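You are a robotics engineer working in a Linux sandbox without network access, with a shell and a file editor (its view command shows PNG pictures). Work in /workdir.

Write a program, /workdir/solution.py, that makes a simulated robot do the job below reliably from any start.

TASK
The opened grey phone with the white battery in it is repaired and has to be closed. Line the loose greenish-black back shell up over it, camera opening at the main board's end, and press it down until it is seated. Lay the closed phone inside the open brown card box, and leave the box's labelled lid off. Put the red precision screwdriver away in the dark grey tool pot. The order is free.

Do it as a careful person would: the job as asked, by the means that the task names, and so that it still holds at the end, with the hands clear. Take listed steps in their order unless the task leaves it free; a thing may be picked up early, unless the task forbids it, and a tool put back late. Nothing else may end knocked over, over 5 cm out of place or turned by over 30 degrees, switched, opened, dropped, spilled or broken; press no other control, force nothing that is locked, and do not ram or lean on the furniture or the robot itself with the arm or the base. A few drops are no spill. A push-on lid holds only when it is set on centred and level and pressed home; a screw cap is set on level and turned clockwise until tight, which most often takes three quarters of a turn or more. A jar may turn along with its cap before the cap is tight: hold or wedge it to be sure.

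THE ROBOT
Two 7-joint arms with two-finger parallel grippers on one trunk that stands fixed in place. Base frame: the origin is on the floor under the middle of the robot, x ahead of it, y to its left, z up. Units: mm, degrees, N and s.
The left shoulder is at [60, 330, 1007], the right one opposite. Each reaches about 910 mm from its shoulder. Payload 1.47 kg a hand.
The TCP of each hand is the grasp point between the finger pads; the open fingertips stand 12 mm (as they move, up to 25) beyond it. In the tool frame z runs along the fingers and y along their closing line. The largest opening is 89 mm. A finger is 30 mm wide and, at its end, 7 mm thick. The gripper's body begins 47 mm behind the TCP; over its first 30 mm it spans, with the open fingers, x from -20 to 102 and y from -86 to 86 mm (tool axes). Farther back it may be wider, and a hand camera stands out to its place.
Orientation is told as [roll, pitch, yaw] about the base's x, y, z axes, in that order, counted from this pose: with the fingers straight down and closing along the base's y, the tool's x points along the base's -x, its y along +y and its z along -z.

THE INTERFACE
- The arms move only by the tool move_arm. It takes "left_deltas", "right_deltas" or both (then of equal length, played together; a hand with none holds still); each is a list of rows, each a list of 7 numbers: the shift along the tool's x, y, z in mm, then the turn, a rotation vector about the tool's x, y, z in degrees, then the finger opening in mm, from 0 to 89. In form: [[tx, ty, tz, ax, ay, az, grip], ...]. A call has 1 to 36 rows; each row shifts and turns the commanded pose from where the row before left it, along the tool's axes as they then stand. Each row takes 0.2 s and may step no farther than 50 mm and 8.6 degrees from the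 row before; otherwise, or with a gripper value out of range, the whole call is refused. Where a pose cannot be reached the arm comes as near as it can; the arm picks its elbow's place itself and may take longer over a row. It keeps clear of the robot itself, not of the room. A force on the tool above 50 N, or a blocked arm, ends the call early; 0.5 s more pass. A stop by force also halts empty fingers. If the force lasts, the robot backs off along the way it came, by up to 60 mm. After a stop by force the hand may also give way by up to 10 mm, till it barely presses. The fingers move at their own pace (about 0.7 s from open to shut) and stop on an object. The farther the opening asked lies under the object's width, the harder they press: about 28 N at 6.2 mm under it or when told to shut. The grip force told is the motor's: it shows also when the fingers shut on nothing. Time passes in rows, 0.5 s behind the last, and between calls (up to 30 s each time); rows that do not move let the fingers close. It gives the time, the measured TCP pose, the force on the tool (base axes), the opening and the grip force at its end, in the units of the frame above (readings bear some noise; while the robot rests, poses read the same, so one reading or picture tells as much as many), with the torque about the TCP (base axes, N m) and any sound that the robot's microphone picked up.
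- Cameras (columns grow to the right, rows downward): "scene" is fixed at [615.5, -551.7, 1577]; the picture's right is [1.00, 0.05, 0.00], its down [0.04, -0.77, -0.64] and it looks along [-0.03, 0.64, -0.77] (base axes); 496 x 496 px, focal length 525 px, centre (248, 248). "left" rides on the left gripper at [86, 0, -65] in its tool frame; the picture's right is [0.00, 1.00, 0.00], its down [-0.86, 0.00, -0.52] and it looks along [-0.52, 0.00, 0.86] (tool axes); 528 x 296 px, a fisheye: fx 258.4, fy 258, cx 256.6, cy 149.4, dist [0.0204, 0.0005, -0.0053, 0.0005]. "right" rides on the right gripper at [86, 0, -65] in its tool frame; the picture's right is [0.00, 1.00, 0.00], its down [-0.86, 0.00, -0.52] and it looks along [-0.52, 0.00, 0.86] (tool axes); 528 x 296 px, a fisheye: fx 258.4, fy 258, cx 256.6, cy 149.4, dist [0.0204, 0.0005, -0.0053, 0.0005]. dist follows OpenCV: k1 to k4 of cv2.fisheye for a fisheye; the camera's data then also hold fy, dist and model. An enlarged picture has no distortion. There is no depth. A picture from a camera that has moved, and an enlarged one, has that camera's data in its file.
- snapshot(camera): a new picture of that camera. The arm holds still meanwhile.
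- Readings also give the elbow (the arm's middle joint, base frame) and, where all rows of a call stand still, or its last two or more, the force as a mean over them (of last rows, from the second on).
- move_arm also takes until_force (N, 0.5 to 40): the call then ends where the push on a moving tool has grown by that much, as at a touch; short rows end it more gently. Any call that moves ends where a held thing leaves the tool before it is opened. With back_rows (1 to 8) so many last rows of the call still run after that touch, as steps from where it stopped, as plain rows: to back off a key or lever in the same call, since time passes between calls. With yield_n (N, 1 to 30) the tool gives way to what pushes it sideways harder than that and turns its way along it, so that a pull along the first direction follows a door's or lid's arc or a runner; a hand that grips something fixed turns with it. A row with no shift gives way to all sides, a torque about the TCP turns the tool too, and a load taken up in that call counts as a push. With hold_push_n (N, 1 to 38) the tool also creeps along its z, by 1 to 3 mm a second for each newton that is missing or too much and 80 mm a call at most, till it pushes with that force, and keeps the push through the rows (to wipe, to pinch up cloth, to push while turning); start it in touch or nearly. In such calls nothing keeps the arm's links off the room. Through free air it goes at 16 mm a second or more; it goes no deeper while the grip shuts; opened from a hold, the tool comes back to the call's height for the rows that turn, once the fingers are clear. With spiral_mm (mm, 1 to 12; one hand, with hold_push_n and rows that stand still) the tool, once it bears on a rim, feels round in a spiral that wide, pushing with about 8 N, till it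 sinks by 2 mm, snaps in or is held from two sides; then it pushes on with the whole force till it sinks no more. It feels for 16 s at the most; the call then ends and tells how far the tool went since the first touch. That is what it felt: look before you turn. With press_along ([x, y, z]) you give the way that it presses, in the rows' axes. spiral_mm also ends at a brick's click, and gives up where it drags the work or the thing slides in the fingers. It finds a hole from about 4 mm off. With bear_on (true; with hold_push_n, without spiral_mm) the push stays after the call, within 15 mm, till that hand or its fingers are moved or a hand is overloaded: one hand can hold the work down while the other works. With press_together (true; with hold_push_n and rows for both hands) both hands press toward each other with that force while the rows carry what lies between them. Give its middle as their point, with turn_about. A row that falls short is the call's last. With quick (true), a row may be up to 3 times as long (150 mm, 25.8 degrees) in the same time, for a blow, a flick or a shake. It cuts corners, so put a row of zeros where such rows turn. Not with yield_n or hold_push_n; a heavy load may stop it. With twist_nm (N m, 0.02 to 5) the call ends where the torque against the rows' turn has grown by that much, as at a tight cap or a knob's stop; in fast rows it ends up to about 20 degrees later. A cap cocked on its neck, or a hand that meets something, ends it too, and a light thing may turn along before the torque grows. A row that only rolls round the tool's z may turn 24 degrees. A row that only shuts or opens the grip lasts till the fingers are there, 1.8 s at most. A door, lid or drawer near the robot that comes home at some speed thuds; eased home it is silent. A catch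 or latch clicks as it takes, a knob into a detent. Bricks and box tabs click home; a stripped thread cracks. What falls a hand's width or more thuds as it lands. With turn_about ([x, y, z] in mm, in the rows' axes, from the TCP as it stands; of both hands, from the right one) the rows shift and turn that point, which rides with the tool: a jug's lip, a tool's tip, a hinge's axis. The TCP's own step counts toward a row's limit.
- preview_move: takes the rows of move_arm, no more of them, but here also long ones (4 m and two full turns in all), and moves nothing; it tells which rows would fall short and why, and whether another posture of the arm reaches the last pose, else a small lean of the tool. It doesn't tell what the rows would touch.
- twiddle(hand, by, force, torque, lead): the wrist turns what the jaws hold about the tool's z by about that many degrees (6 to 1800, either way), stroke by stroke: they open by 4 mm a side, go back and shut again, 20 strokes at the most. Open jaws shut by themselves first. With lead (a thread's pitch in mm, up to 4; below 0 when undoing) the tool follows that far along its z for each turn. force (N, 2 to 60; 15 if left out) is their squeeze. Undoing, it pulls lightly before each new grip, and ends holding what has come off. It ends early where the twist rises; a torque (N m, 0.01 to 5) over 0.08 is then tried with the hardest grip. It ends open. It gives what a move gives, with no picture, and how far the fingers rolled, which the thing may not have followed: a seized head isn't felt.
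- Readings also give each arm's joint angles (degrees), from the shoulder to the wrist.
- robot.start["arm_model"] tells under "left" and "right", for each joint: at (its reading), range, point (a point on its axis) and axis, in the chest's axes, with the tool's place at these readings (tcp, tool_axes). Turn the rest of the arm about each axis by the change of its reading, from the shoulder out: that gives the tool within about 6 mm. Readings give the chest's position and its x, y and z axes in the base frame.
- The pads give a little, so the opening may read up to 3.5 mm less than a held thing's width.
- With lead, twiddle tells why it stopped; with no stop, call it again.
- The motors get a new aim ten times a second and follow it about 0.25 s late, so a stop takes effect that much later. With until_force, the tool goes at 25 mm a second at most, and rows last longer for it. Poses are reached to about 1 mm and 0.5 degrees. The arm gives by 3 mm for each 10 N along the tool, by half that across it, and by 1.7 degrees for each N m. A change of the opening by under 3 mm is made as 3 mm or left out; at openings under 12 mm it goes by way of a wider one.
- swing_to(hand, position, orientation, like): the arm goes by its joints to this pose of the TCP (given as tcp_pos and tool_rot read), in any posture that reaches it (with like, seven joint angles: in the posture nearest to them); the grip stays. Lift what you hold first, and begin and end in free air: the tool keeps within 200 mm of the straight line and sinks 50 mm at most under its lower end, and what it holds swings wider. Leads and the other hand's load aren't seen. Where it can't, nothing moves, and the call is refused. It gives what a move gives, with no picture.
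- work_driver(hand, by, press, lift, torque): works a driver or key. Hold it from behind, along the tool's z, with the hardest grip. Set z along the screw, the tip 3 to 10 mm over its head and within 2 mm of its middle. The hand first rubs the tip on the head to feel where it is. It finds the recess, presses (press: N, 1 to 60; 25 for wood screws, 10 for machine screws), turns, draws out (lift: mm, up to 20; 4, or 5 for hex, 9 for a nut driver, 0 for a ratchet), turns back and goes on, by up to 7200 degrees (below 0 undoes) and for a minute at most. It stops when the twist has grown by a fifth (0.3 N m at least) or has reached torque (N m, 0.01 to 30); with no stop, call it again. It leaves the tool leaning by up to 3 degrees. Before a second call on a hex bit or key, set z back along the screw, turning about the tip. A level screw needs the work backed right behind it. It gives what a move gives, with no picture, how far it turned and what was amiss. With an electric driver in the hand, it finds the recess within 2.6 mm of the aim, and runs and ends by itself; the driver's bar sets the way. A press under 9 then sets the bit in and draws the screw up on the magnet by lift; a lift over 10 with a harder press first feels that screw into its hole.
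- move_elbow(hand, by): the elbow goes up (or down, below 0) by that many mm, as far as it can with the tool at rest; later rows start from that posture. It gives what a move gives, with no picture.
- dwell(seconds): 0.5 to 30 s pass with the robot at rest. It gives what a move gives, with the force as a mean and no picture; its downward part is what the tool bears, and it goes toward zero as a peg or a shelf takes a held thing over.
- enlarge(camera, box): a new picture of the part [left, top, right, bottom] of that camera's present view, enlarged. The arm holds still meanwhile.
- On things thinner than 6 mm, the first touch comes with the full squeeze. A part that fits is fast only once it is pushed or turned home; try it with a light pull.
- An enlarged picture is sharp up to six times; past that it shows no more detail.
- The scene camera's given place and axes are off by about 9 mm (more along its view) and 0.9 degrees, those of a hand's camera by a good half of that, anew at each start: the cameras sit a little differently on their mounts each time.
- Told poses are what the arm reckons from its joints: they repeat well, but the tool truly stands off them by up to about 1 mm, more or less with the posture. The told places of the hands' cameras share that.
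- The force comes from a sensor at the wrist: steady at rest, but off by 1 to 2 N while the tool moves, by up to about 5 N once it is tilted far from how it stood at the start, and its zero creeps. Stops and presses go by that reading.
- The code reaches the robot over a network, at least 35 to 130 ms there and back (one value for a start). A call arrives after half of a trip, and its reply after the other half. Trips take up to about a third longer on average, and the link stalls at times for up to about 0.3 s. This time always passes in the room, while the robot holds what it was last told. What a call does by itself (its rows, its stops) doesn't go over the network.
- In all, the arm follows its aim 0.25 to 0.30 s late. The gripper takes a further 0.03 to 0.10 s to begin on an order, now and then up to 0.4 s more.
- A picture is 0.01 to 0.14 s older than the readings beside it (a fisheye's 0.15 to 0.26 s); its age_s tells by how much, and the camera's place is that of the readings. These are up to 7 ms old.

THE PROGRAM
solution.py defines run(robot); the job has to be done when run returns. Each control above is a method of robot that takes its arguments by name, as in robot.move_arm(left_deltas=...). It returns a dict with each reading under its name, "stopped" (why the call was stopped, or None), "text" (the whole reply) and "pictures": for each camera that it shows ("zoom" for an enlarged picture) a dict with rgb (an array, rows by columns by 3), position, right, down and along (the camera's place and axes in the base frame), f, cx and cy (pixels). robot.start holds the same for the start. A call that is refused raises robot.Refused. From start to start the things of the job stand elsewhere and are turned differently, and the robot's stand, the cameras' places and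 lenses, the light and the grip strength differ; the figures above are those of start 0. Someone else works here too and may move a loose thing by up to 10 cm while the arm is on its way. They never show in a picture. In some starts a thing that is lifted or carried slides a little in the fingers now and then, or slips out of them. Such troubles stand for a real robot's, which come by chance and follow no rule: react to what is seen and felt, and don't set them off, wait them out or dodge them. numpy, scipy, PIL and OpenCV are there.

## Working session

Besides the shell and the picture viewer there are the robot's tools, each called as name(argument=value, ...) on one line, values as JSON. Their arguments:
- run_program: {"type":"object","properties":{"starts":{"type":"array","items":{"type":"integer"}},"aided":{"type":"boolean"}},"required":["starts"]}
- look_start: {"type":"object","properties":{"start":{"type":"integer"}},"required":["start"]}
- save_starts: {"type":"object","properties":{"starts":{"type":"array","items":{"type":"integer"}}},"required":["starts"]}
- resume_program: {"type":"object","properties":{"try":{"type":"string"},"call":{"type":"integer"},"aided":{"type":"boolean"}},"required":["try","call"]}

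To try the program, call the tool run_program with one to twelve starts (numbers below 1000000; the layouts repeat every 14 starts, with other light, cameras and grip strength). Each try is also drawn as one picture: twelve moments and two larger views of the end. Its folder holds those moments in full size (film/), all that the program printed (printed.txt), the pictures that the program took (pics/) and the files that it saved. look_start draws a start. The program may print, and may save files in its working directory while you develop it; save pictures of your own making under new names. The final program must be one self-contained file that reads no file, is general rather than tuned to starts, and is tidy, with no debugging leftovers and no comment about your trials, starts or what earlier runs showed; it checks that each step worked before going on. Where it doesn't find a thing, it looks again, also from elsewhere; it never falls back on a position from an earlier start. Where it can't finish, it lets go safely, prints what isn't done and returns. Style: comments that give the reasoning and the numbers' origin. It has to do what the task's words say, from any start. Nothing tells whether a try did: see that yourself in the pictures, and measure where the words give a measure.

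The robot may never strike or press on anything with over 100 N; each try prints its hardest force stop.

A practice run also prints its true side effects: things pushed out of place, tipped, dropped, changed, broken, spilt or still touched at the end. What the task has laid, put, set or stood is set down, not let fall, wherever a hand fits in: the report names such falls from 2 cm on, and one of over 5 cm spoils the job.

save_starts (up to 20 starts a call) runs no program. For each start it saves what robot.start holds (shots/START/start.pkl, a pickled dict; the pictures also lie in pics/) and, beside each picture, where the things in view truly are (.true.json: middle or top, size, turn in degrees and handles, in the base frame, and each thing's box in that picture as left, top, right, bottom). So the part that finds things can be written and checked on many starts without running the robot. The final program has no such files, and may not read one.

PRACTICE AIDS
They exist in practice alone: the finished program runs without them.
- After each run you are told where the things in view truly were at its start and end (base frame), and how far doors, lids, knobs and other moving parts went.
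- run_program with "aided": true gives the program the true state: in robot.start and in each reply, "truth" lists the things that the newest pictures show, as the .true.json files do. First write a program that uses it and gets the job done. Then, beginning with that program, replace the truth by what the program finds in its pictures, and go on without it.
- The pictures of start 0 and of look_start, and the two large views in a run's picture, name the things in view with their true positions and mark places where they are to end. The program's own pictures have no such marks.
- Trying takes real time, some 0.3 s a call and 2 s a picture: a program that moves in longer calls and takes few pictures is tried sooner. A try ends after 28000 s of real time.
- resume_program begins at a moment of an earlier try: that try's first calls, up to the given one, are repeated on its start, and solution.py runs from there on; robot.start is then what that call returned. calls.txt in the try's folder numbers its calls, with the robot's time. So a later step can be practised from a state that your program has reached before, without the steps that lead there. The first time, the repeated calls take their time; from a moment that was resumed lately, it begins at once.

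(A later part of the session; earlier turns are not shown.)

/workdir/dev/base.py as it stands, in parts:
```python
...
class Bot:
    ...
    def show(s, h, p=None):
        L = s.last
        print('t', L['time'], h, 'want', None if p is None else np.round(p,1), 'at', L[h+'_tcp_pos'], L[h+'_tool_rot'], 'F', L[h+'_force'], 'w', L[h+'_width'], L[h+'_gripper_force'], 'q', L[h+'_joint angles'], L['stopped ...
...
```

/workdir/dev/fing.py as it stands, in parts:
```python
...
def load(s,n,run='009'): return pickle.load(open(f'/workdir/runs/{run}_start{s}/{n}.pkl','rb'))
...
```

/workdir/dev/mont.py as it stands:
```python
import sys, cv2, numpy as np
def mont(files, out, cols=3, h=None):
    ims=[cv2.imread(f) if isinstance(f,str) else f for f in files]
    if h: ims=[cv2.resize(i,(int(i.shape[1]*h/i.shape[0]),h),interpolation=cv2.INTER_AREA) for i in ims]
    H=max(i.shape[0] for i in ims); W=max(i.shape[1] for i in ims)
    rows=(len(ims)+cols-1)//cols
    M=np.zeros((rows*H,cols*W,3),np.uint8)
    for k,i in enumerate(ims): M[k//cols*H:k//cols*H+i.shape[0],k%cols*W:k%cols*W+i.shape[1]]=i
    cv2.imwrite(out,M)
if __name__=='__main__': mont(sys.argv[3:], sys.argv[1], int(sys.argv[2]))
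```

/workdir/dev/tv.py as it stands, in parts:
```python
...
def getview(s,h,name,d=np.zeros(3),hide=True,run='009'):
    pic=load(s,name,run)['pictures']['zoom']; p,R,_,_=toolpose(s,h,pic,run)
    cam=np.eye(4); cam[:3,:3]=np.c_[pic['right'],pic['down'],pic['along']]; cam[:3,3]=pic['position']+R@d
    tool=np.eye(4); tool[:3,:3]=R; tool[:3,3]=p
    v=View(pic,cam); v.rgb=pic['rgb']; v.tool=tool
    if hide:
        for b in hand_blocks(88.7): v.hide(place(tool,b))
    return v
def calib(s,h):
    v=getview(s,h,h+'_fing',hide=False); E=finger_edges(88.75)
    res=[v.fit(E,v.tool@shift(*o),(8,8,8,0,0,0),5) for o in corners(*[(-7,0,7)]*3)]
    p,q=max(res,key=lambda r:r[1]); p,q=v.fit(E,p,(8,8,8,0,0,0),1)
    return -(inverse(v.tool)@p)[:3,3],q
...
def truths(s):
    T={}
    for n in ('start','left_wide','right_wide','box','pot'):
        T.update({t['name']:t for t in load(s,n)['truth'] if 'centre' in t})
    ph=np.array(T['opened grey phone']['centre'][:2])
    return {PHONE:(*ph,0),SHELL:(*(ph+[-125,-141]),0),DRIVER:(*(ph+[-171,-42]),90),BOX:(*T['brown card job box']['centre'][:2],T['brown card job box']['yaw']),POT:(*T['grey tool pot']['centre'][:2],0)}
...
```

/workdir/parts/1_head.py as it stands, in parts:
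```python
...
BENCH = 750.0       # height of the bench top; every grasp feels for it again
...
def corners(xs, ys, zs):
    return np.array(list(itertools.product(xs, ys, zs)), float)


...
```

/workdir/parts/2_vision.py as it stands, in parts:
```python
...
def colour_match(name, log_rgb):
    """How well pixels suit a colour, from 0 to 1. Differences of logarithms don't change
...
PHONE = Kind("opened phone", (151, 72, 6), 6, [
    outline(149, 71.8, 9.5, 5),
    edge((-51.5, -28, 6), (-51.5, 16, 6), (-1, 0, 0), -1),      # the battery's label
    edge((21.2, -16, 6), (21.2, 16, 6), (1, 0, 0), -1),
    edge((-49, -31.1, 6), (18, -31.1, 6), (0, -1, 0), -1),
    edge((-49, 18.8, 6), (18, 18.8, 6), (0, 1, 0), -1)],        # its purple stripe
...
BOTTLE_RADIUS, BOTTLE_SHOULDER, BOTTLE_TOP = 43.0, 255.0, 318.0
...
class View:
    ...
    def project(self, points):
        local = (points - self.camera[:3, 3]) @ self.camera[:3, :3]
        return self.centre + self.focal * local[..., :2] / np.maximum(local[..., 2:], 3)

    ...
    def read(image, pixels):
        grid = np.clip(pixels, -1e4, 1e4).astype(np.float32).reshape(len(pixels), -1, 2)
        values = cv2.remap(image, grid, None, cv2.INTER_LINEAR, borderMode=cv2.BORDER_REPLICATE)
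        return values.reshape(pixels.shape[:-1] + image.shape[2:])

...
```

View /workdir/viz/a.png

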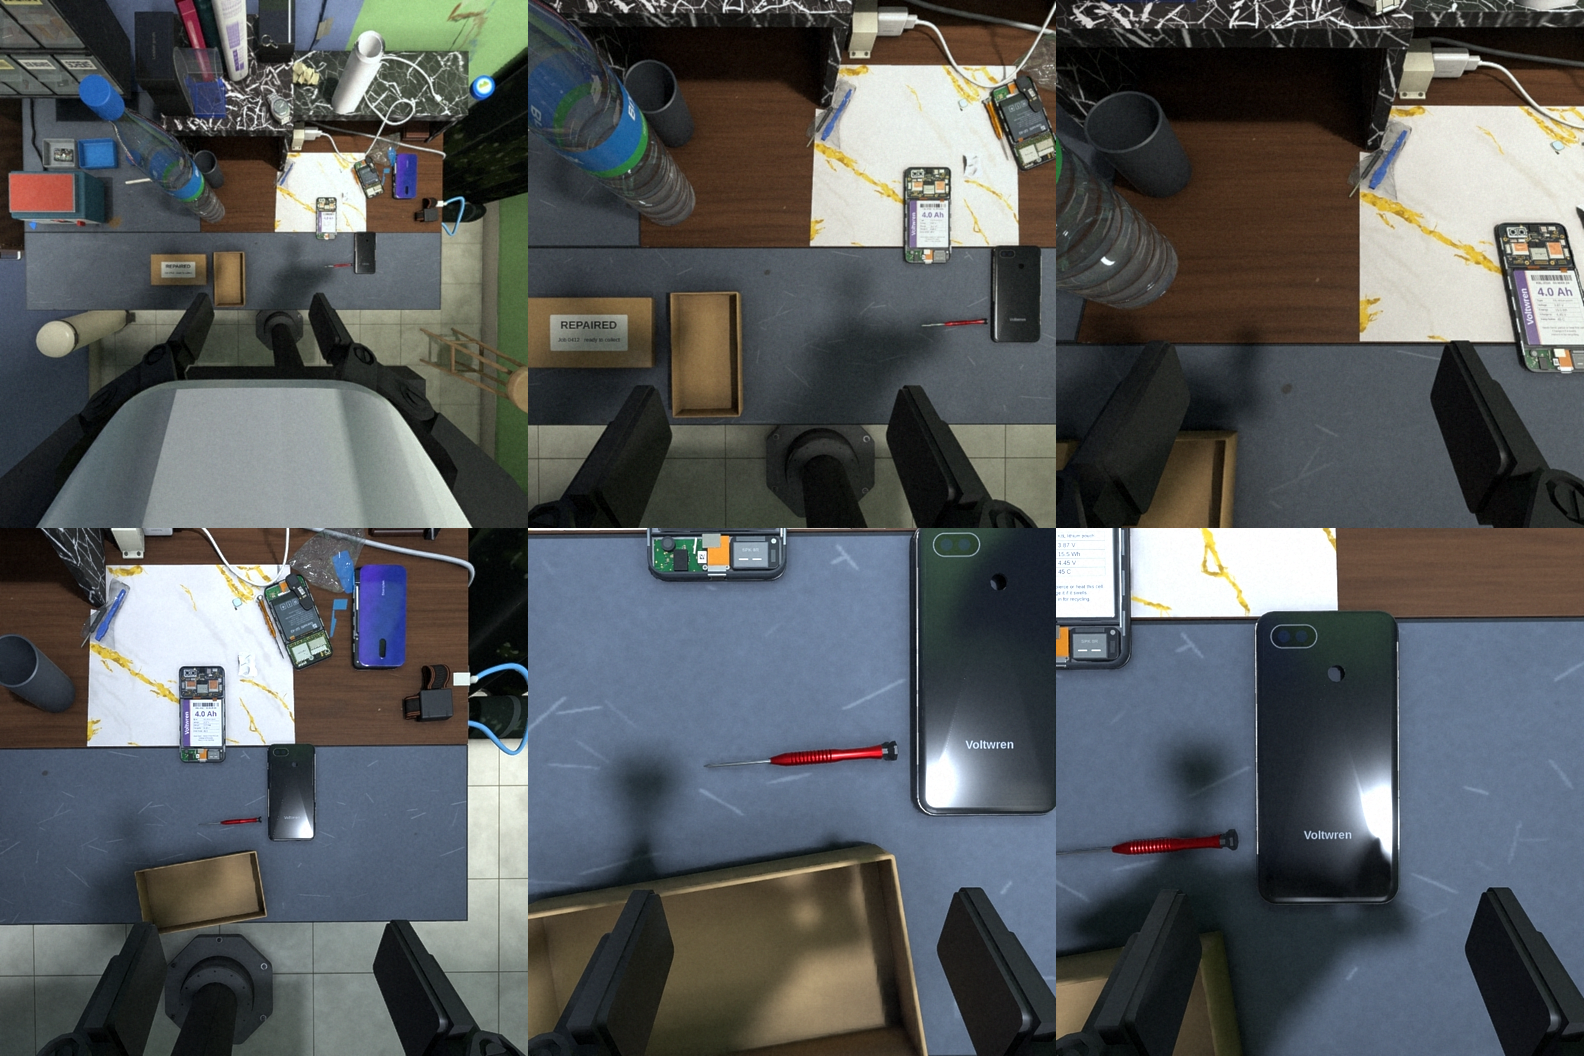

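```bash
cd /workdir && python3 - <<'E'
import json,glob
for s in range(20):
    T={}
    for f in glob.glob(f'shots/{s}/pics/*.true.json')+glob.glob(f'shots/{s}/*.true.json'):
        d=json.load(open(f)); d=d['things'] if isinstance(d,dict) else d
        for t in d:
            if 'centre' in t: T[t['name']]=t
    print(s,' | '.join(f"{n.split()[-1]} {[round(v) for v in t['centre']]} {t.get('yaw')}" for n,t in sorted(T.items())))
    if s==0: print({n:t.get('size') for n,t in T.items()})
E
```

```text
0 cap [788, 279, 1061] -50.0 | box [511, 153, 767] 84.0 | pot [874, 151, 790] 39.0 | phone [765, -129, 753] -90.0 | screwdriver [594, -171, 754] 0.0
{'opened grey phone': [72.0, 151.0, 6.0], 'red precision screwdriver': [11.0, 11.0, 102.0], 'grey tool pot': [70.0, 68.0, 80.0], 'brown card job box': [185.0, 100.0, 34.0], 'blue bottle cap': [34.0, 34.0, 14.0]}
1 pot [845, 226, 790] -53.0 | phone [815, -29, 753] -90.0 | screwdriver [644, -71, 754] 0.0
2 box [534, -79, 767] -81.0 | pot [853, 157, 790] -126.0 | phone [815, -79, 753] -90.0 | screwdriver [644, -121, 754] 0.0
3 shell [640, -220, 754] -90.0 | box [609, 73, 767] -136.0 | pot [869, 178, 790] 83.0 | module [701, -99, 755] -90.0 | phone [765, -79, 753] -90.0 | screwdriver [594, -121, 754] 0.0
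4 shell [640, -270, 754] -90.0 | box [514, 94, 767] 84.0 | pot [762, 96, 790] 156.0 | module [701, -149, 755] -90.0 | phone [765, -129, 753] -90.0 | screwdriver [594, -171, 754] 0.0
5 shell [640, -220, 754] -90.0 | box [565, 93, 767] -61.0 | pot [753, 131, 790] 176.0 | phone [765, -79, 753] -90.0 | screwdriver [594, -121, 754] 0.0
6 cap [788, 329, 1061] -50.0 | box [515, 224, 767] 173.0 | lid [580, 450, 758] -90.0 | pot [784, 199, 790] -19.0 | bottle [788, 329, 907] -50.0 | phone [765, -79, 753] -90.0 | screwdriver [594, -121, 754] 0.0
7 shell [640, -270, 754] -90.0 | cap [788, 279, 1061] -50.0 | box [555, 185, 767] -96.0 | pot [822, 124, 790] 20.0 | module [701, -149, 755] -90.0 | phone [765, -129, 753] -90.0 | screwdriver [594, -171, 754] 0.0
8 shell [640, -220, 754] -90.0 | box [548, 266, 767] 1.0 | pot [905, 324, 790] -13.0 | module [701, -99, 755] -90.0 | phone [765, -79, 753] -90.0 | screwdriver [594, -121, 754] 0.0
9 shell [690, -220, 754] -90.0 | cap [838, 329, 1061] -50.0 | box [685, 171, 767] 78.0 | lid [630, 450, 758] -90.0 | pot [918, 175, 790] -92.0 | module [751, -98, 755] -90.0 | phone [815, -79, 753] -90.0 | screwdriver [644, -121, 754] 0.0
10 shell [640, -220, 754] -90.0 | pot [903, 297, 790] 76.0 | module [701, -99, 755] -90.0 | phone [765, -79, 753] -90.0 | screwdriver [594, -121, 754] 0.0
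11 cap [788, 279, 1061] -50.0 | box [619, 100, 767] 89.0 | pot [804, 170, 790] 4.0 | phone [765, -129, 753] -90.0 | screwdriver [594, -171, 754] 0.0
12 cap [738, 329, 1061] -50.0 | box [495, 34, 767] 17.0 | pot [697, 138, 790] -108.0 | phone [715, -79, 753] -90.0 | screwdriver [544, -121, 754] 0.0
13 shell [640, -220, 754] -90.0 | box [484, 141, 767] -94.0 | pot [767, 216, 790] -171.0 | module [701, -99, 755] -90.0 | phone [765, -79, 753] -90.0 | screwdriver [594, -121, 754] 0.0
14 shell [640, -270, 754] -90.0 | cap [788, 279, 1061] -50.0 | box [511, 153, 767] 84.0 | pot [874, 151, 790] 39.0 | module [701, -149, 755] -90.0 | phone [765, -129, 753] -90.0 | screwdriver [594, -171, 754] 0.0
15 shell [690, -170, 754] -90.0 | pot [845, 226, 790] -53.0 | phone [815, -29, 753] -90.0 | screwdriver [644, -71, 754] 0.0
16 box [534, -79, 767] -81.0 | pot [853, 157, 790] -126.0 | phone [815, -79, 753] -90.0 | screwdriver [644, -121, 754] 0.0
17 shell [640, -220, 754] -90.0 | box [609, 73, 767] -136.0 | pot [869, 178, 790] 83.0 | phone [765, -79, 753] -90.0 | screwdriver [594, -121, 754] 0.0
18 cap [788, 279, 1061] -50.0 | box [514, 94, 767] 84.0 | pot [762, 96, 790] 156.0 | phone [765, -129, 753] -90.0 | screwdriver [594, -171, 754] 0.0
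19 cap [788, 329, 1061] -50.0 | box [565, 93, 767] -61.0 | lid [580, 450, 758] -90.0 | pot [753, 131, 790] 176.0 | bottle [788, 329, 907] -50.0 | phone [765, -79, 753] -90.0 | screwdriver [594, -121, 754] 0.0
```

```bash
cd /workdir && cat dev/e7.py && cut -c1-330 runs/008_start0/printed.txt | head -80
```

```text
def extra(r):
    print('   ', [l for l in r['text'].split('\n') if not l.startswith(('left','right','chest','time'))])
def run(robot):
    b = Bot(robot); h='right'
    ph = np.array(truth(robot.start,'opened grey phone')['centre']); sh = ph+[-125,-141,0]
    bx = truth(robot.start,'brown card job box'); c=np.array(bx['centre']); a=bx['yaw']
    b.go(h, [480,-250,1000], tool(90,0))
    R = tool(0,31)
    b.go(h, [520,-250,950], tool(0,10))
    G = tcp_for([sh[0]-8, sh[1], 750], R, 85)
    b.go(h, G+[0,0,60], R, g=85)
    G2 = G - R[:,2]*(ext(75)-ext(85)) + [0,0,2.0]
    b.go(h, G2+[0,0,10]); b.go(h, G2, step=4, rest=2)
    b.go(h, g=71, rest=3)
    P = G2+(ph-sh)+(b.pose(h)[0]-G2)*[1,1,0]
    b.go(h, G2+[0,0,30])
    b.go(h, P+[0,0,30]); b.go(h, P+[0,0,12], rest=2)
    b.go(h, P+[0,0,-4], step=1.5, until_force=3)
    b.go(h, g=85, rest=3)
    b.go(h, P+[0,0,30]); b.go(h, g=0, rest=3)
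    T = tcp_for([ph[0], ph[1], 760], R, 0)
    b.go(h, T+[0,0,15])
    r=b.go(h, T+[0,0,-6], step=3, until_force=3)
    d = np.array([-0.4,-0.12,-1]); d/=np.linalg.norm(d)
    for F in (10,14,18,22,26,30,34,38):
        r=robot.move_arm(right_deltas=[[0,0,0,0,0,0,0]]*6, hold_push_n=F, press_along=list(map(float,R.T@d)), bear_on=True)
        b.last=r; b.show(h); extra(r)
        tr(b,'black back shell')
    b.cmd[h]=b.pose(h)
    b.go(h, T+[0,0,30], R); b.go(h, g=85, rest=3)
    s=np.array(truth(robot.snapshot(camera=h),'black back shell')['centre'])
    G = tcp_for([s[0]-48, s[1], 751.2], R, 75)
    b.go(h, G+[0,0,20]); b.go(h, G, step=5, rest=2)
    b.go(h, g=66, rest=3)
    b.zoom(h,[110,0,406,296],'b0')
    b.go(h, G+[0,0,20], step=10, rest=5); tr(b,'black back shell','opened grey phone'); print(b.last['right_moment'])
    b.zoom(h,[110,0,406,296],'b1')
    b.go(h, G+[0,0,55], step=10, rest=10); tr(b,'black back shell','opened grey phone')
    u = rz(a)@[1,0,0]
    R1 = tool(a,31)
    b.go(h, tcp_for(c*[1,1,0]-48*u+[0,0,805], R1, 75), R1, step=25, turn=6, rest=2); tr(b,'black back shell','opened grey phone')
    b.zoom(h,[110,0,406,296],'b2')
    R2 = tool(a,31-11)
    Q = tcp_for(c*[1,1,0]-48*u+[0,0,772], R2, 75)
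    b.go(h, Q+[0,0,20], R2, rest=2); b.go(h, b.cmd[h][0]+(Q-b.pose(h)[0])*[1,1,0], rest=2)
    b.go(h, Q+[0,0,-2], step=2, until_force=3); tr(b,'black back shell','opened grey phone','brown card job box')
    b.zoom(h,[110,0,406,296],'b3'); zoom_at(b,'scene',c,130,'b3s')
    b.go(h, g=78.5, rest=3); extra(b.last); tr(b,'black back shell','opened grey phone','brown card job box')
    b.go(h, Q+[0,0,60]); tr(b,'black back shell','opened grey phone','brown card job box')
    b.zoom(h,[110,0,406,296],'b4')
t 3.0 right want [ 480. -250. 1000.] at [480.5, -250.6, 999.4] [0.1, -0.1, -90.0] F [0.1, 0.0, -0.2] w 88.7 0.0 q [39.6, -10.3, -26.9, 121.4, -5.2, 67.8, -75.0] None None
t 6.1 right want [ 520. -250.  950.] at [520.4, -250.3, 949.8] [0.0, 10.0, 179.9] F [0.1, 0.1, -0.2] w 88.7 0.0 q [29.9, -6.4, -19.0, 129.4, -5.4, 46.8, 14.3] None None
t 7.7 right want [ 637.9 -270.   829.4] at [637.5, -269.7, 828.8] [-0.2, 30.9, 180.0] F [-0.7, 0.4, -0.6] w 84.8 0.0 q [19.7, 21.4, -12.4, 129.6, 5.6, -1.1, 3.7] None None
t 8.7 right want [ 636.1 -270.   784.3] at [636.8, -269.7, 784.3] [-0.2, 31.1, 179.9] F [-0.5, 0.0, -0.4] w 84.8 0.2 q [16.4, 28.1, -8.7, 129.2, 6.2, -7.8, 3.5] None None
t 10.3 right want [ 636.1 -270.   774.3] at [636.6, -270.2, 773.8] [-0.2, 31.0, 180.0] F [-0.6, 0.1, -0.6] w 84.8 0.1 q [15.7, 29.8, -8.0, 128.9, 6.1, -9.1, 3.5] None None
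t 11.9 right want [ 636.1 -270.   774.3] at [636.6, -270.2, 774.0] [-0.1, 31.0, 180.0] F [-0.9, 0.3, 0.0] w 76.3 21.3 q [15.7, 29.8, -8.0, 128.9, 6.2, -9.1, 3.5] None None
t 12.8 right want [ 636.1 -270.   804.3] at [635.3, -270.5, 803.4] [-0.1, 30.9, 180.0] F [-0.8, 0.2, -0.7] w 76.3 22.2 q [17.7, 25.0, -10.2, 129.9, 6.2, -5.1, 3.3] None None
t 14.4 right want [ 761.6 -129.2  804.3] at [761.9, -129.4, 803.5] [0.0, 31.0, 180.0] F [-0.8, -0.7, -0.7] w 76.3 21.3 q [34.5, 48.8, -20.7, 89.3, 11.7, 15.3, 14.1] None None
t 15.6 right want [ 761.6 -129.2  786.3] at [761.7, -129.6, 785.7] [-0.1, 31.0, 180.0] F [-0.7, 0.0, -0.8] w 76.3 21.7 q [33.8, 50.7, -19.8, 89.0, 12.0, 13.5, 13.9] None None
t 18.0 right want [ 761.6 -129.2  770.3] at [761.7, -128.9, 777.5] [-0.1, 31.0, 180.0] F [-0.9, 0.0, -0.1] w 76.3 21.7 q [33.6, 51.8, -19.6, 88.5, 12.0, 12.9, 14.1] stopped in row 9 (right hand): the force on the tool changed by as much as was asked; the commanded pose now lies on the row's line, as far along as the tool got Non
t 19.6 right want [ 761.7 -128.9  777.5] at [761.8, -128.9, 777.6] [-0.1, 31.0, 180.0] F [-0.7, 0.0, -0.6] w 85.7 0.0 q [33.6, 51.8, -19.6, 88.5, 12.0, 12.9, 14.1] None None
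t 20.6 right want [ 761.6 -129.2  804.3] at [761.5, -129.5, 803.8] [-0.1, 31.0, 180.0] F [-0.4, 0.1, -0.5] w 85.7 0.0 q [34.3, 48.6, -20.4, 89.5, 11.5, 15.1, 14.0] None None
t 22.6 right want [ 761.6 -129.2  804.3] at [761.5, -129.6, 803.6] [-0.1, 31.0, 180.0] F [-0.4, 0.0, -0.7] w 0.0 21.2 q [34.3, 48.6, -20.4, 89.5, 11.4, 15.2, 14.1] None None
t 23.4 right want [ 765.4 -129.   803.5] at [765.5, -129.5, 803.7] [-0.1, 31.0, 180.0] F [-0.6, 0.0, -0.7] w 0.0 21.4 q [33.9, 49.2, -20.3, 88.2, 11.4, 15.7, 14.0] None None
t 25.4 right want [ 765.4 -129.   782.5] at [765.7, -129.1, 788.6] [-0.1, 31.0, 180.0] F [-0.7, 0.0, -0.4] w 0.0 21.9 q [33.5, 51.0, -19.7, 87.7, 11.6, 14.4, 14.1] stopped in row 7 (right hand): the force on the tool changed by as much as was asked; the commanded pose now lies on the row's line, as far along as the tool got None
t 27.2 right want None at [764.9, -129.2, 788.2] [-0.4, 31.9, 179.8] F [0.2, 0.2, 9.8] w 0.0 22.4 q [33.5, 50.8, -19.6, 88.8, 11.8, 12.5, 14.1] None None
    []
   truth {'name': 'black back shell', 'centre': [765.0, -129.0, 757.0], 'size': [77.0, 156.0, 7.0], 'yaw': -90.0, 'tilt': 0, 'foot_top_z': [753.0, 760.0]}
t 29.1 right want None at [764.4, -129.2, 788.0] [-0.6, 32.4, 179.8] F [1.4, 1.0, 14.7] w 0.0 22.2 q [33.5, 50.7, -19.5, 89.3, 11.8, 11.6, 14.0] None None
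    []
   truth {'name': 'black back shell', 'centre': [765.0, -129.0, 757.0], 'size': [77.0, 156.0, 7.0], 'yaw': -90.0, 'tilt': 0, 'foot_top_z': [753.0, 760.0]}
t 30.9 right want None at [764.3, -129.2, 786.8] [-0.7, 32.8, 179.7] F [2.9, 0.9, 17.4] w 0.0 22.1 q [33.6, 50.8, -19.5, 89.8, 11.9, 10.7, 14.1] None None
    ['heard: snap']
   truth {'name': 'black back shell', 'centre': [765.0, -129.0, 756.0], 'size': [77.0, 156.0, 7.0], 'yaw': -90.0, 'tilt': 0, 'foot_top_z': [752.0, 759.0]}
t 32.8 right want None at [764.1, -129.3, 786.8] [-0.9, 33.1, 179.6] F [0.9, 1.0, 22.6] w 0.0 21.7 q [33.5, 50.8, -19.3, 90.0, 12.0, 10.1, 14.0] None None
    []
   truth {'name': 'black back shell', 'centre': [765.0, -129.0, 756.0], 'size': [77.0, 156.0, 7.0], 'yaw': -90.0, 'tilt': 0, 'foot_top_z': [752.0, 759.0]}
t 34.7 right want None at [763.9, -129.4, 786.7] [-1.0, 33.6, 179.6] F [1.6, 0.6, 27.3] w 0.0 21.9 q [33.6, 50.7, -19.3, 90.4, 12.0, 9.3, 14.1] None None
    []
   truth {'name': 'black back shell', 'centre': [765.0, -129.0, 756.0], 'size': [77.0, 156.0, 7.0], 'yaw': -90.0, 'tilt': 0, 'foot_top_z': [752.0, 759.0]}
t 37.1 right want None at [764.1, -129.3, 787.4] [-1.1, 34.0, 179.5] F [-1.1, 0.4, 1.3] w 0.0 21.2 q [33.7, 50.6, -19.4, 90.9, 11.9, 8.6, 14.2] stopped in row 6 (right hand): the arm was blocked; the commanded pose is now the measured one None
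    ['stops so far: 1', 'stopped in row 6 (right hand): the arm was blocked; the commanded pose is now the measured one']
   truth {'name': 'black back shell', 'centre': [765.0, -129.0, 756.0], 'size': [77.0, 156.0, 7.0], 'yaw': -90.0, 'tilt': 0, 'foot_top_z': [752.0, 759.0]}
t 39.0 right want None at [763.0, -129.8, 786.5] [-2.1, 36.5, 179.0] F [-1.7, 0.0, 31.1] w 0.0 21.9 q [33.6, 50.5, -18.9, 93.0, 12.3, 3.8, 14.2] None None
    ['stops so far: 1']
   truth {'name': 'black back shell', 'centre': [765.0, -129.0, 756.0], 'size': [77.0, 156.0, 7.0], 'yaw': -90.0, 'tilt': 0, 'foot_top_z': [752.0, 759.0]}
t 41.4 right want None at [763.0, -129.8, 787.2] [-2.3, 37.2, 178.8] F [-2.6, -0.5, 3.4] w 0.0 21.3 q [33.8, 50.4, -18.9, 93.7, 12.3, 2.6, 14.3] stopped in row 6 (right hand): the arm was blocked; the commanded pose is now the measured one None
    ['stops so far: 2', 'stopped in row 6 (right hand): the arm was blocked; the commanded pose is now the measured one']
   truth {'name': 'black back shell', 'centre': [766.0, -129.0, 756.0], 'size': [77.0, 156.0, 7.0], 'yaw': -90.0, 'tilt': 0, 'foot_top_z': [752.0, 759.0]}
t 43.1 right want [ 765.4 -129.   818.5] at [766.2, -129.4, 816.1] [-0.3, 31.2, 180.0] F [-0.7, 0.0, -0.5] w 0.0 20.8 q [33.8, 47.8, -20.2, 88.4, 10.8, 16.6, 14.1] None None
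t 45.9 right want [ 765.4 -129.   818.5] at [765.9, -129.0, 817.3] [-0.3, 31.2, 180.0] F [-0.7, -0.2, -0.5] w 84.8 0.2 q [33.8, 47.7, -20.3, 88.4, 10.8, 16.7, 14.1] None None
t 47.1 right want [ 721.1 -129.   793.5] at [721.1, -129.0, 792.4] [-0.3, 31.2, 180.0] F [-0.4, -0.2, -0.4] w 84.8 0.0 q [37.6, 43.9, -21.0, 100.9, 10.9, 8.5, 15.4] None None
t 48.9 right want [ 721.1 -129.   773.5] at [721.2, -129.0, 771.6] [-0.3, 31.2, 180.0] F [-0.7, 0.1, -0.3] w 84.8 0.1 q [36.7, 46.4, -19.9, 100.2, 11.3, 6.6, 15.4] None None
t 50.5 right want [ 721.1 -129.   773.5] at [721.0, -129.4, 772.4] [-0.1, 31.0, 179.8] F [-3.8, -1.5, 2.0] w 76.9 27.1 q [37.2, 46.4, -20.5, 100.1, 11.3, 7.0, 15.8] None None
t 52.7 right want [ 721.1 -129.   793.5] at [721.1, -129.4, 791.4] [-0.2, 30.9, 179.9] F [-0.5, -0.2, -2.2] w 76.9 27.0 q [37.6, 44.0, -21.1, 100.6, 10.8, 9.0, 15.6] None None
   truth {'name': 'black back shell', 'centre': [766.0, -129.0, 775.0], 'size': [77.0, 156.0, 7.0], 'yaw': -89.0, 'tilt': 0, 'foot_top_z': [771.0, 778.0]}
   truth {'name': 'opened grey phone', 'centre': [766.0, -129.0, 772.0], 'size': [72.0, 151.0, 6.0], 'yaw': -90.0, 'tilt': 0, 'foot_top_z': [769.0, 776.0]}
[0.01, -0.03, 0.02]
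t 56.3 right want [ 721.1 -129.   828.5] at [721.3, -129.4, 826.4] [-0.2, 30.9, 179.9] F [-0.7, 0.0, -2.5] w 76.9 27.2 q [38.9, 40.0, -22.8, 101.1, 9.8, 12.7, 15.8] None None
   truth {'name': 'black back shell', 'centre': [766.0, -129.0, 810.0], 'size': [77.0, 156.0, 7.0], 'yaw': -89.0, 'tilt': 0, 'foot_top_z': [806.0, 813.0]}
   truth {'name': 'opened grey phone', 'centre': [766.0, -129.0, 807.0], 'size': [72.0, 151.0, 6.0], 'yaw': -90.0, 'tilt': 0, 'foot_top_z': [804.0, 811.0]}
t 60.2 right want [506.4 109.3 827.3] at [506.6, 108.6, 825.8] [0.0, 31.1, -95.9] F [-0.4, -0.2, -1.9] w 76.9 27.4 q [1.8, 37.4, 41.7, 112.4, -0.2, 17.2, -51.2] None None
   truth {'name': 'black back shell', 'centre': [511.0, 153.0, 809.0], 'size': [77.0, 156.0, 7.0], 'yaw': -5.0, 'tilt': 0, 'foot_top_z': [806.0, 813.0]}
   truth {'name': 'opened grey phone', 'centre': [511.0, 153.0, 807.0], 'size': [72.0, 151.0, 6.0], 'yaw': -6.0, 'tilt': 0, 'foot_top_z': [804.0, 810.0]}
t 61.8 right want [506.8 113.5 813.1] at [506.8, 113.0, 811.7] [0.1, 20.1, -95.9] F [-0.1, 0.1, -1.9] w 76.9 26.9 q [14.7, 36.9, 30.2, 104.3, -6.6, 28.5, -41.2] None None
t 63.0 right want [506.9 114.  813.1] at [506.8, 112.9, 811.6] [0.0, 20.1, -95.9] F [-0.3, 0.0, -1.8] w 76.9 26.8 q [14.7, 37.0, 30.2, 104.4, -6.6, 28.5, -41.2] None None
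t 65.7 right want [506.8 113.5 791.1] at [507.0, 112.8, 796.8] [-0.1, 20.3, -96.0] F [-0.3, 0.0, -2.0] w 76.9 27.6 q [15.0, 38.7, 29.7, 104.5, -7.1, 26.7, -41.4] stopped in row 11 (right hand): the force on the tool changed by as much as was asked; the commanded pose now lies on the row's line, as far along as the tool got None
   truth {'name': 'black back shell', 'centre': [511.0, 154.0, 773.0], 'size': [77.0, 156.0, 7.0], 'yaw': -5.0, 'tilt': 9, 'foot_top_z': [758.0, 789.0]}
   truth {'name': 'opened grey phone', 'centre': [511.0, 153.0, 771.0], 'size': [72.0, 151.0, 6.0], 'yaw': -6.0, 'tilt': 9, 'foot_top_z': [756.0, 786.0]}
   truth {'name': 'brown card job box', 'centre': [511.0, 153.0, 767.0], 'size': [185.0, 100.0, 34.0], 'yaw': 84.0, 'tilt': 0, 'foot_top_z': [750.0, 784.0]}
t 67.5 right want [507.  112.8 796.8] at [507.5, 112.3, 797.1] [0.1, 19.9, -95.9] F [-0.3, 0.0, -0.3] w 77.2 0.1 q [15.4, 38.6, 29.3, 104.3, -7.3, 27.1, -41.0] None None
    ['stops so far: 2']
   truth {'name': 'black back shell', 'centre': [511.0, 152.0, 759.0], 'size': [77.0, 156.0, 7.0], 'yaw': -6.0, 'tilt': 0, 'foot_top_z': [756.0, 763.0]}
   truth {'name': 'opened grey phone', 'centre': [511.0, 152.0, 757.0], 'size': [72.0, 151.0, 6.0], 'yaw': -7.0, 'tilt': 0, 'foot_top_z': [754.0, 760.0]}
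   truth {'name': 'brown card job box', 'centre': [512.0, 153.0, 767.0], 'size': [185.0, 100.0, 34.0], 'yaw': 84.0, 'tilt': 0, 'foot_top_z': [750.0, 784.0]}
t 68.6 right want [506.8 113.5 853.1] at [506.8, 114.1, 853.5] [0.1, 19.9, -96.0] F [-0.4, -0.2, -0.4] w 77.2 0.1 q [13.5, 32.7, 32.0, 103.2, -5.0, 33.7, -41.1] None None
   truth {'name': 'black back shell', 'centre': [511.0, 152.0, 759.0], 'size': [77.0, 156.0, 7.0], 'yaw': -6.0, 'tilt': 0, 'foot_top_z': [756.0, 763.0]}
   truth {'name': 'opened grey phone', 'centre': [511.0, 152.0, 757.0], 'size': [72.0, 151.0, 6.0], 'yaw': -7.0, 'tilt': 0, 'foot_top_z': [754.0, 760.0]}
   truth {'name': 'brown card job box', 'centre': [512.0, 153.0, 767.0], 'size': [185.0, 100.0, 34.0], 'yaw': 84.0, 'tilt': 0, 'foot_top_z': [750.0, 784.0]}
```

```bash
cd /workdir && python3 dev/mont.py viz/a.png 3 runs/008_start0/b*.png runs/004_start1/a3.png; ls runs/008_start0 runs/004_start1
```

```text
runs/004_start1:
a0.pkl
a0.png
a1.pkl
a1.png
a10.pkl
a10.png
a2.pkl
a2.png
a3.pkl
a3.png
a4.pkl
a4.png
a5.pkl
a5.png
a6.pkl
a6.png
a7.pkl
a7.png
a8.pkl
a8.png
a9.pkl
a9.png
calls.txt
film
film.png
pics
printed.txt
solution.py

runs/008_start0:
b0.pkl
b0.png
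b1.pkl
b1.png
b2.pkl
b2.png
b3.pkl
b3.png
b3s.pkl
b3s.png
b4.pkl
b4.png
calls.txt
film
film.png
pics
printed.txt
solution.py
```

View /workdir/viz/a.png

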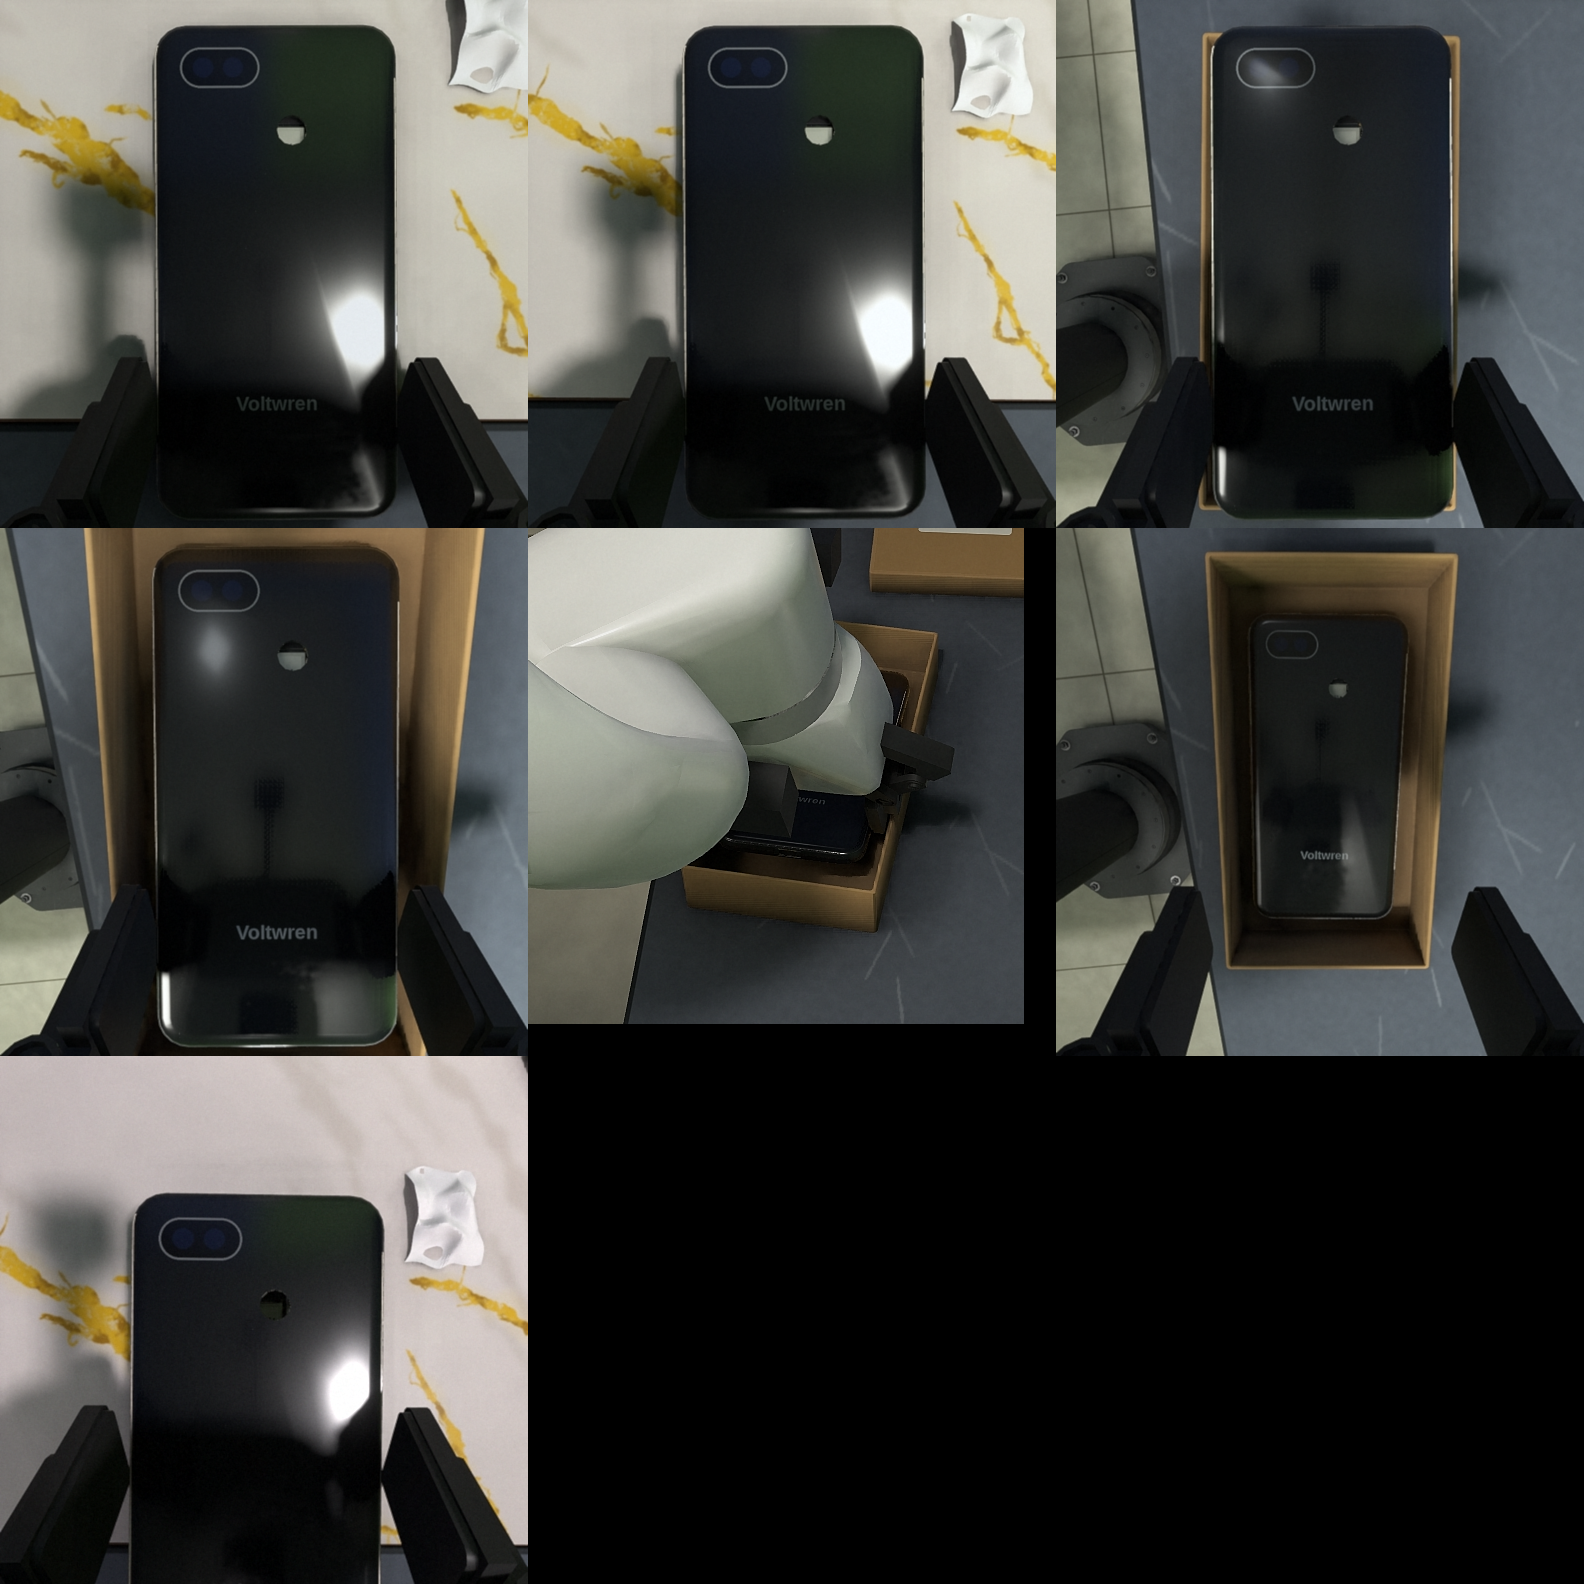

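```bash
cd /workdir/dev && cat > bot.py <<'E'
from tv import *
ims=[]
for s,name in ((8,'left_mid'),(0,'left_mid'),(6,'left_wide'),(1,'left_wide'),(9,'left_wide'),(2,'left_wide')):
    d,q=calib(s,'left'); v=getview(s,'left',name,d); T=truths(s); b=np.array(T[PHONE][:2])+[23,408]
    a0=np.arctan2(*(v.camera[:2,3]-b)[::-1])
    A,Z=np.meshgrid(a0+np.radians(np.linspace(-90,90,180)),np.arange(1080,750,-0.5))
    P=np.dstack([b[0]+43*np.cos(A),b[1]+43*np.sin(A),Z])
    im=v.read(v.rgb,v.project(P))[...,::-1].copy()
    for z in range(760,1080,20): cv2.putText(im,str(z),(0,int((1080-z)*2)+4),0,.35,(0,255,255)); cv2.line(im,(30,(1080-z)*2),(38,(1080-z)*2),(0,255,255))
    ims.append(im)
mont(ims,'../viz/a.png',6)
E
python3 bot.py
```

```text
(no output)
```

View /workdir/viz/a.png

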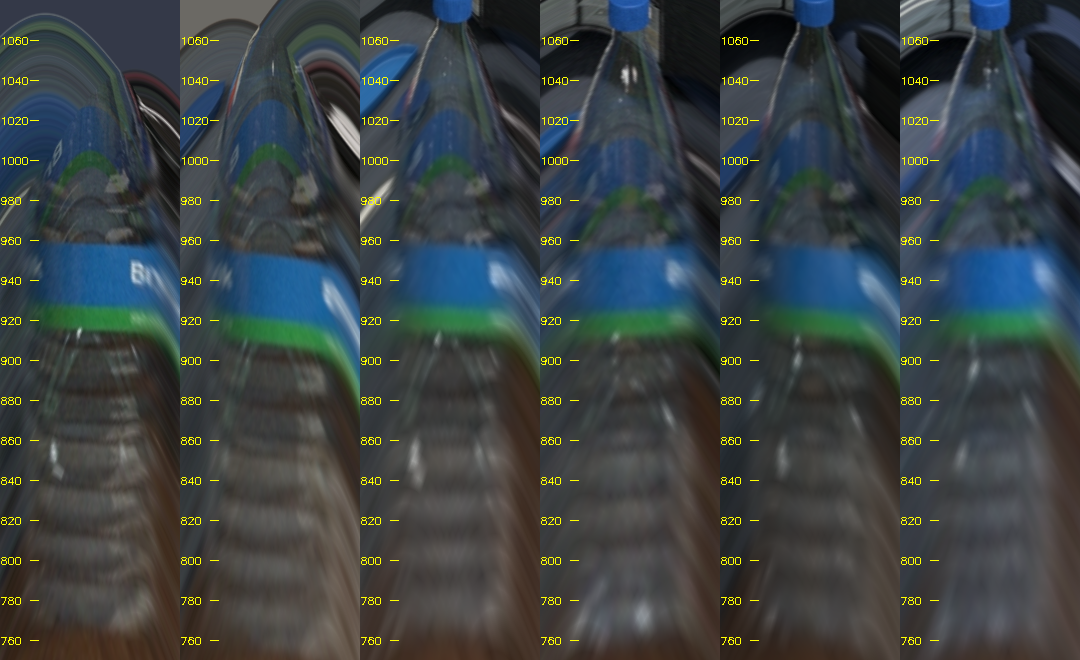

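```bash
cd /workdir/dev && grep -h -A12 '"name": "[a-z ]*bottle"' ../shots/6/pics/*.true.json | tr -d ' \n' | head -c 400; echo; cat >> ../parts/2_vision.py <<'E'

    def bottle(self):
        """Where the water bottle stands, by its label: a green band 164 to 176 mm up and a
        blue one above it. None if it doesn't show."""
        def match(middles):
            facing = np.arctan2(*(self.camera[:2, 3] - middles).T[::-1])
            angles = facing[:, None] + np.radians(np.linspace(-75, 75, 15))
            rings = middles[:, None] + BOTTLE_RADIUS * np.dstack([np.cos(angles), np.sin(angles)])
            shares = []
            for colour, heights in (("green", (166, 170, 174)), ("blue", (179, 191, 204))):
                pixels = self.project(np.hstack([np.insert(rings, 2, BENCH + z, axis=2) for z in heights]))
                shares.append((colour_match(colour, self.read(self.log, pixels)) * self.read(self.clear, pixels)).mean(1))
            return np.sqrt(shares[0] * shares[1])

        middle = self.camera[:2, 3]
        for radius, step in ((450, 6), (12, 1)):
            span = np.arange(-radius, radius + 1, step)
            middles = middle + corners(span, span, [0])[:, :2]
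            scores = match(middles)
            middle = middles[scores >= 0.95 * scores.max()].mean(0)
        return middle if scores.max() > 0.4 else None
E
cat > bot.py <<'E'
from tv import *
for s in (0,1,2,6,8,9):
  for h,name in (('left','left_mid'),('left','left_wide'),('right','right_wide'),('right','right_mid')):
    if name.endswith('mid') and h=='left' or name=='right_wide': d,q=calib(s,h)
    v=getview(s,h,name,d); T=truths(s); b=np.array(T[PHONE][:2])+[23,408]
    t=time.time(); m=v.bottle(); print(s,name,None if m is None else (m-b).round(1),'%.1f'%(time.time()-t),end=' | ')
  print()
E
python3 bot.py
```

```text
{"time_s":0.0,"things":[{"name":"openedgreyphone","centre":[765.0,-79.0,753.0],"size":[72.0,151.0,6.0],"yaw":-90.0,"tilt":0,"foot_top_z":[750.0,756.0],"box":[127,201,171,251]},{"name":"browncardjobbox","top":[515.0,224.0,752.0],"size":[174.0,89.0],"yaw":173.0},{"name":"redprecisionscrewdriver","centre":[594.0,-121.0,754.0],"size":[11.0,11.0,102.0],"yaw":0.0,"tilt":88,"foot_top_z":[745.0,762.0],"bo
0 left_mid [-1.9 -3.5] 0.3 | 0 left_wide [-2.4 -4. ] 0.2 | 0 right_wide [4.1 2.7] 0.2 | 0 right_mid None 0.2 | 
1 left_mid [-2.2 -0.1] 0.3 | 1 left_wide [-2.  -0.7] 0.2 | 1 right_wide None 0.2 | 1 right_mid None 0.2 | 
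2 left_mid [-1.9 -0.5] 0.2 | 2 left_wide [-2.4 -1.3] 0.2 | 2 right_wide None 0.2 | 2 right_mid None 0.2 | 
6 left_mid [ 1.  -0.3] 0.2 | 6 left_wide [ 0.5 -0.8] 0.2 | 6 right_wide None 0.2 | 6 right_mid None 0.2 | 
8 left_mid [1.2 0.1] 0.3 | 8 left_wide [ 1.1 -0.3] 0.2 | 8 right_wide None 0.2 | 8 right_mid None 0.2 | 
9 left_mid [ 1.1 -2.3] 0.2 | 9 left_wide [ 1.1 -2.7] 0.3 | 9 right_wide None 0.3 | 9 right_mid None 0.2 | 
```

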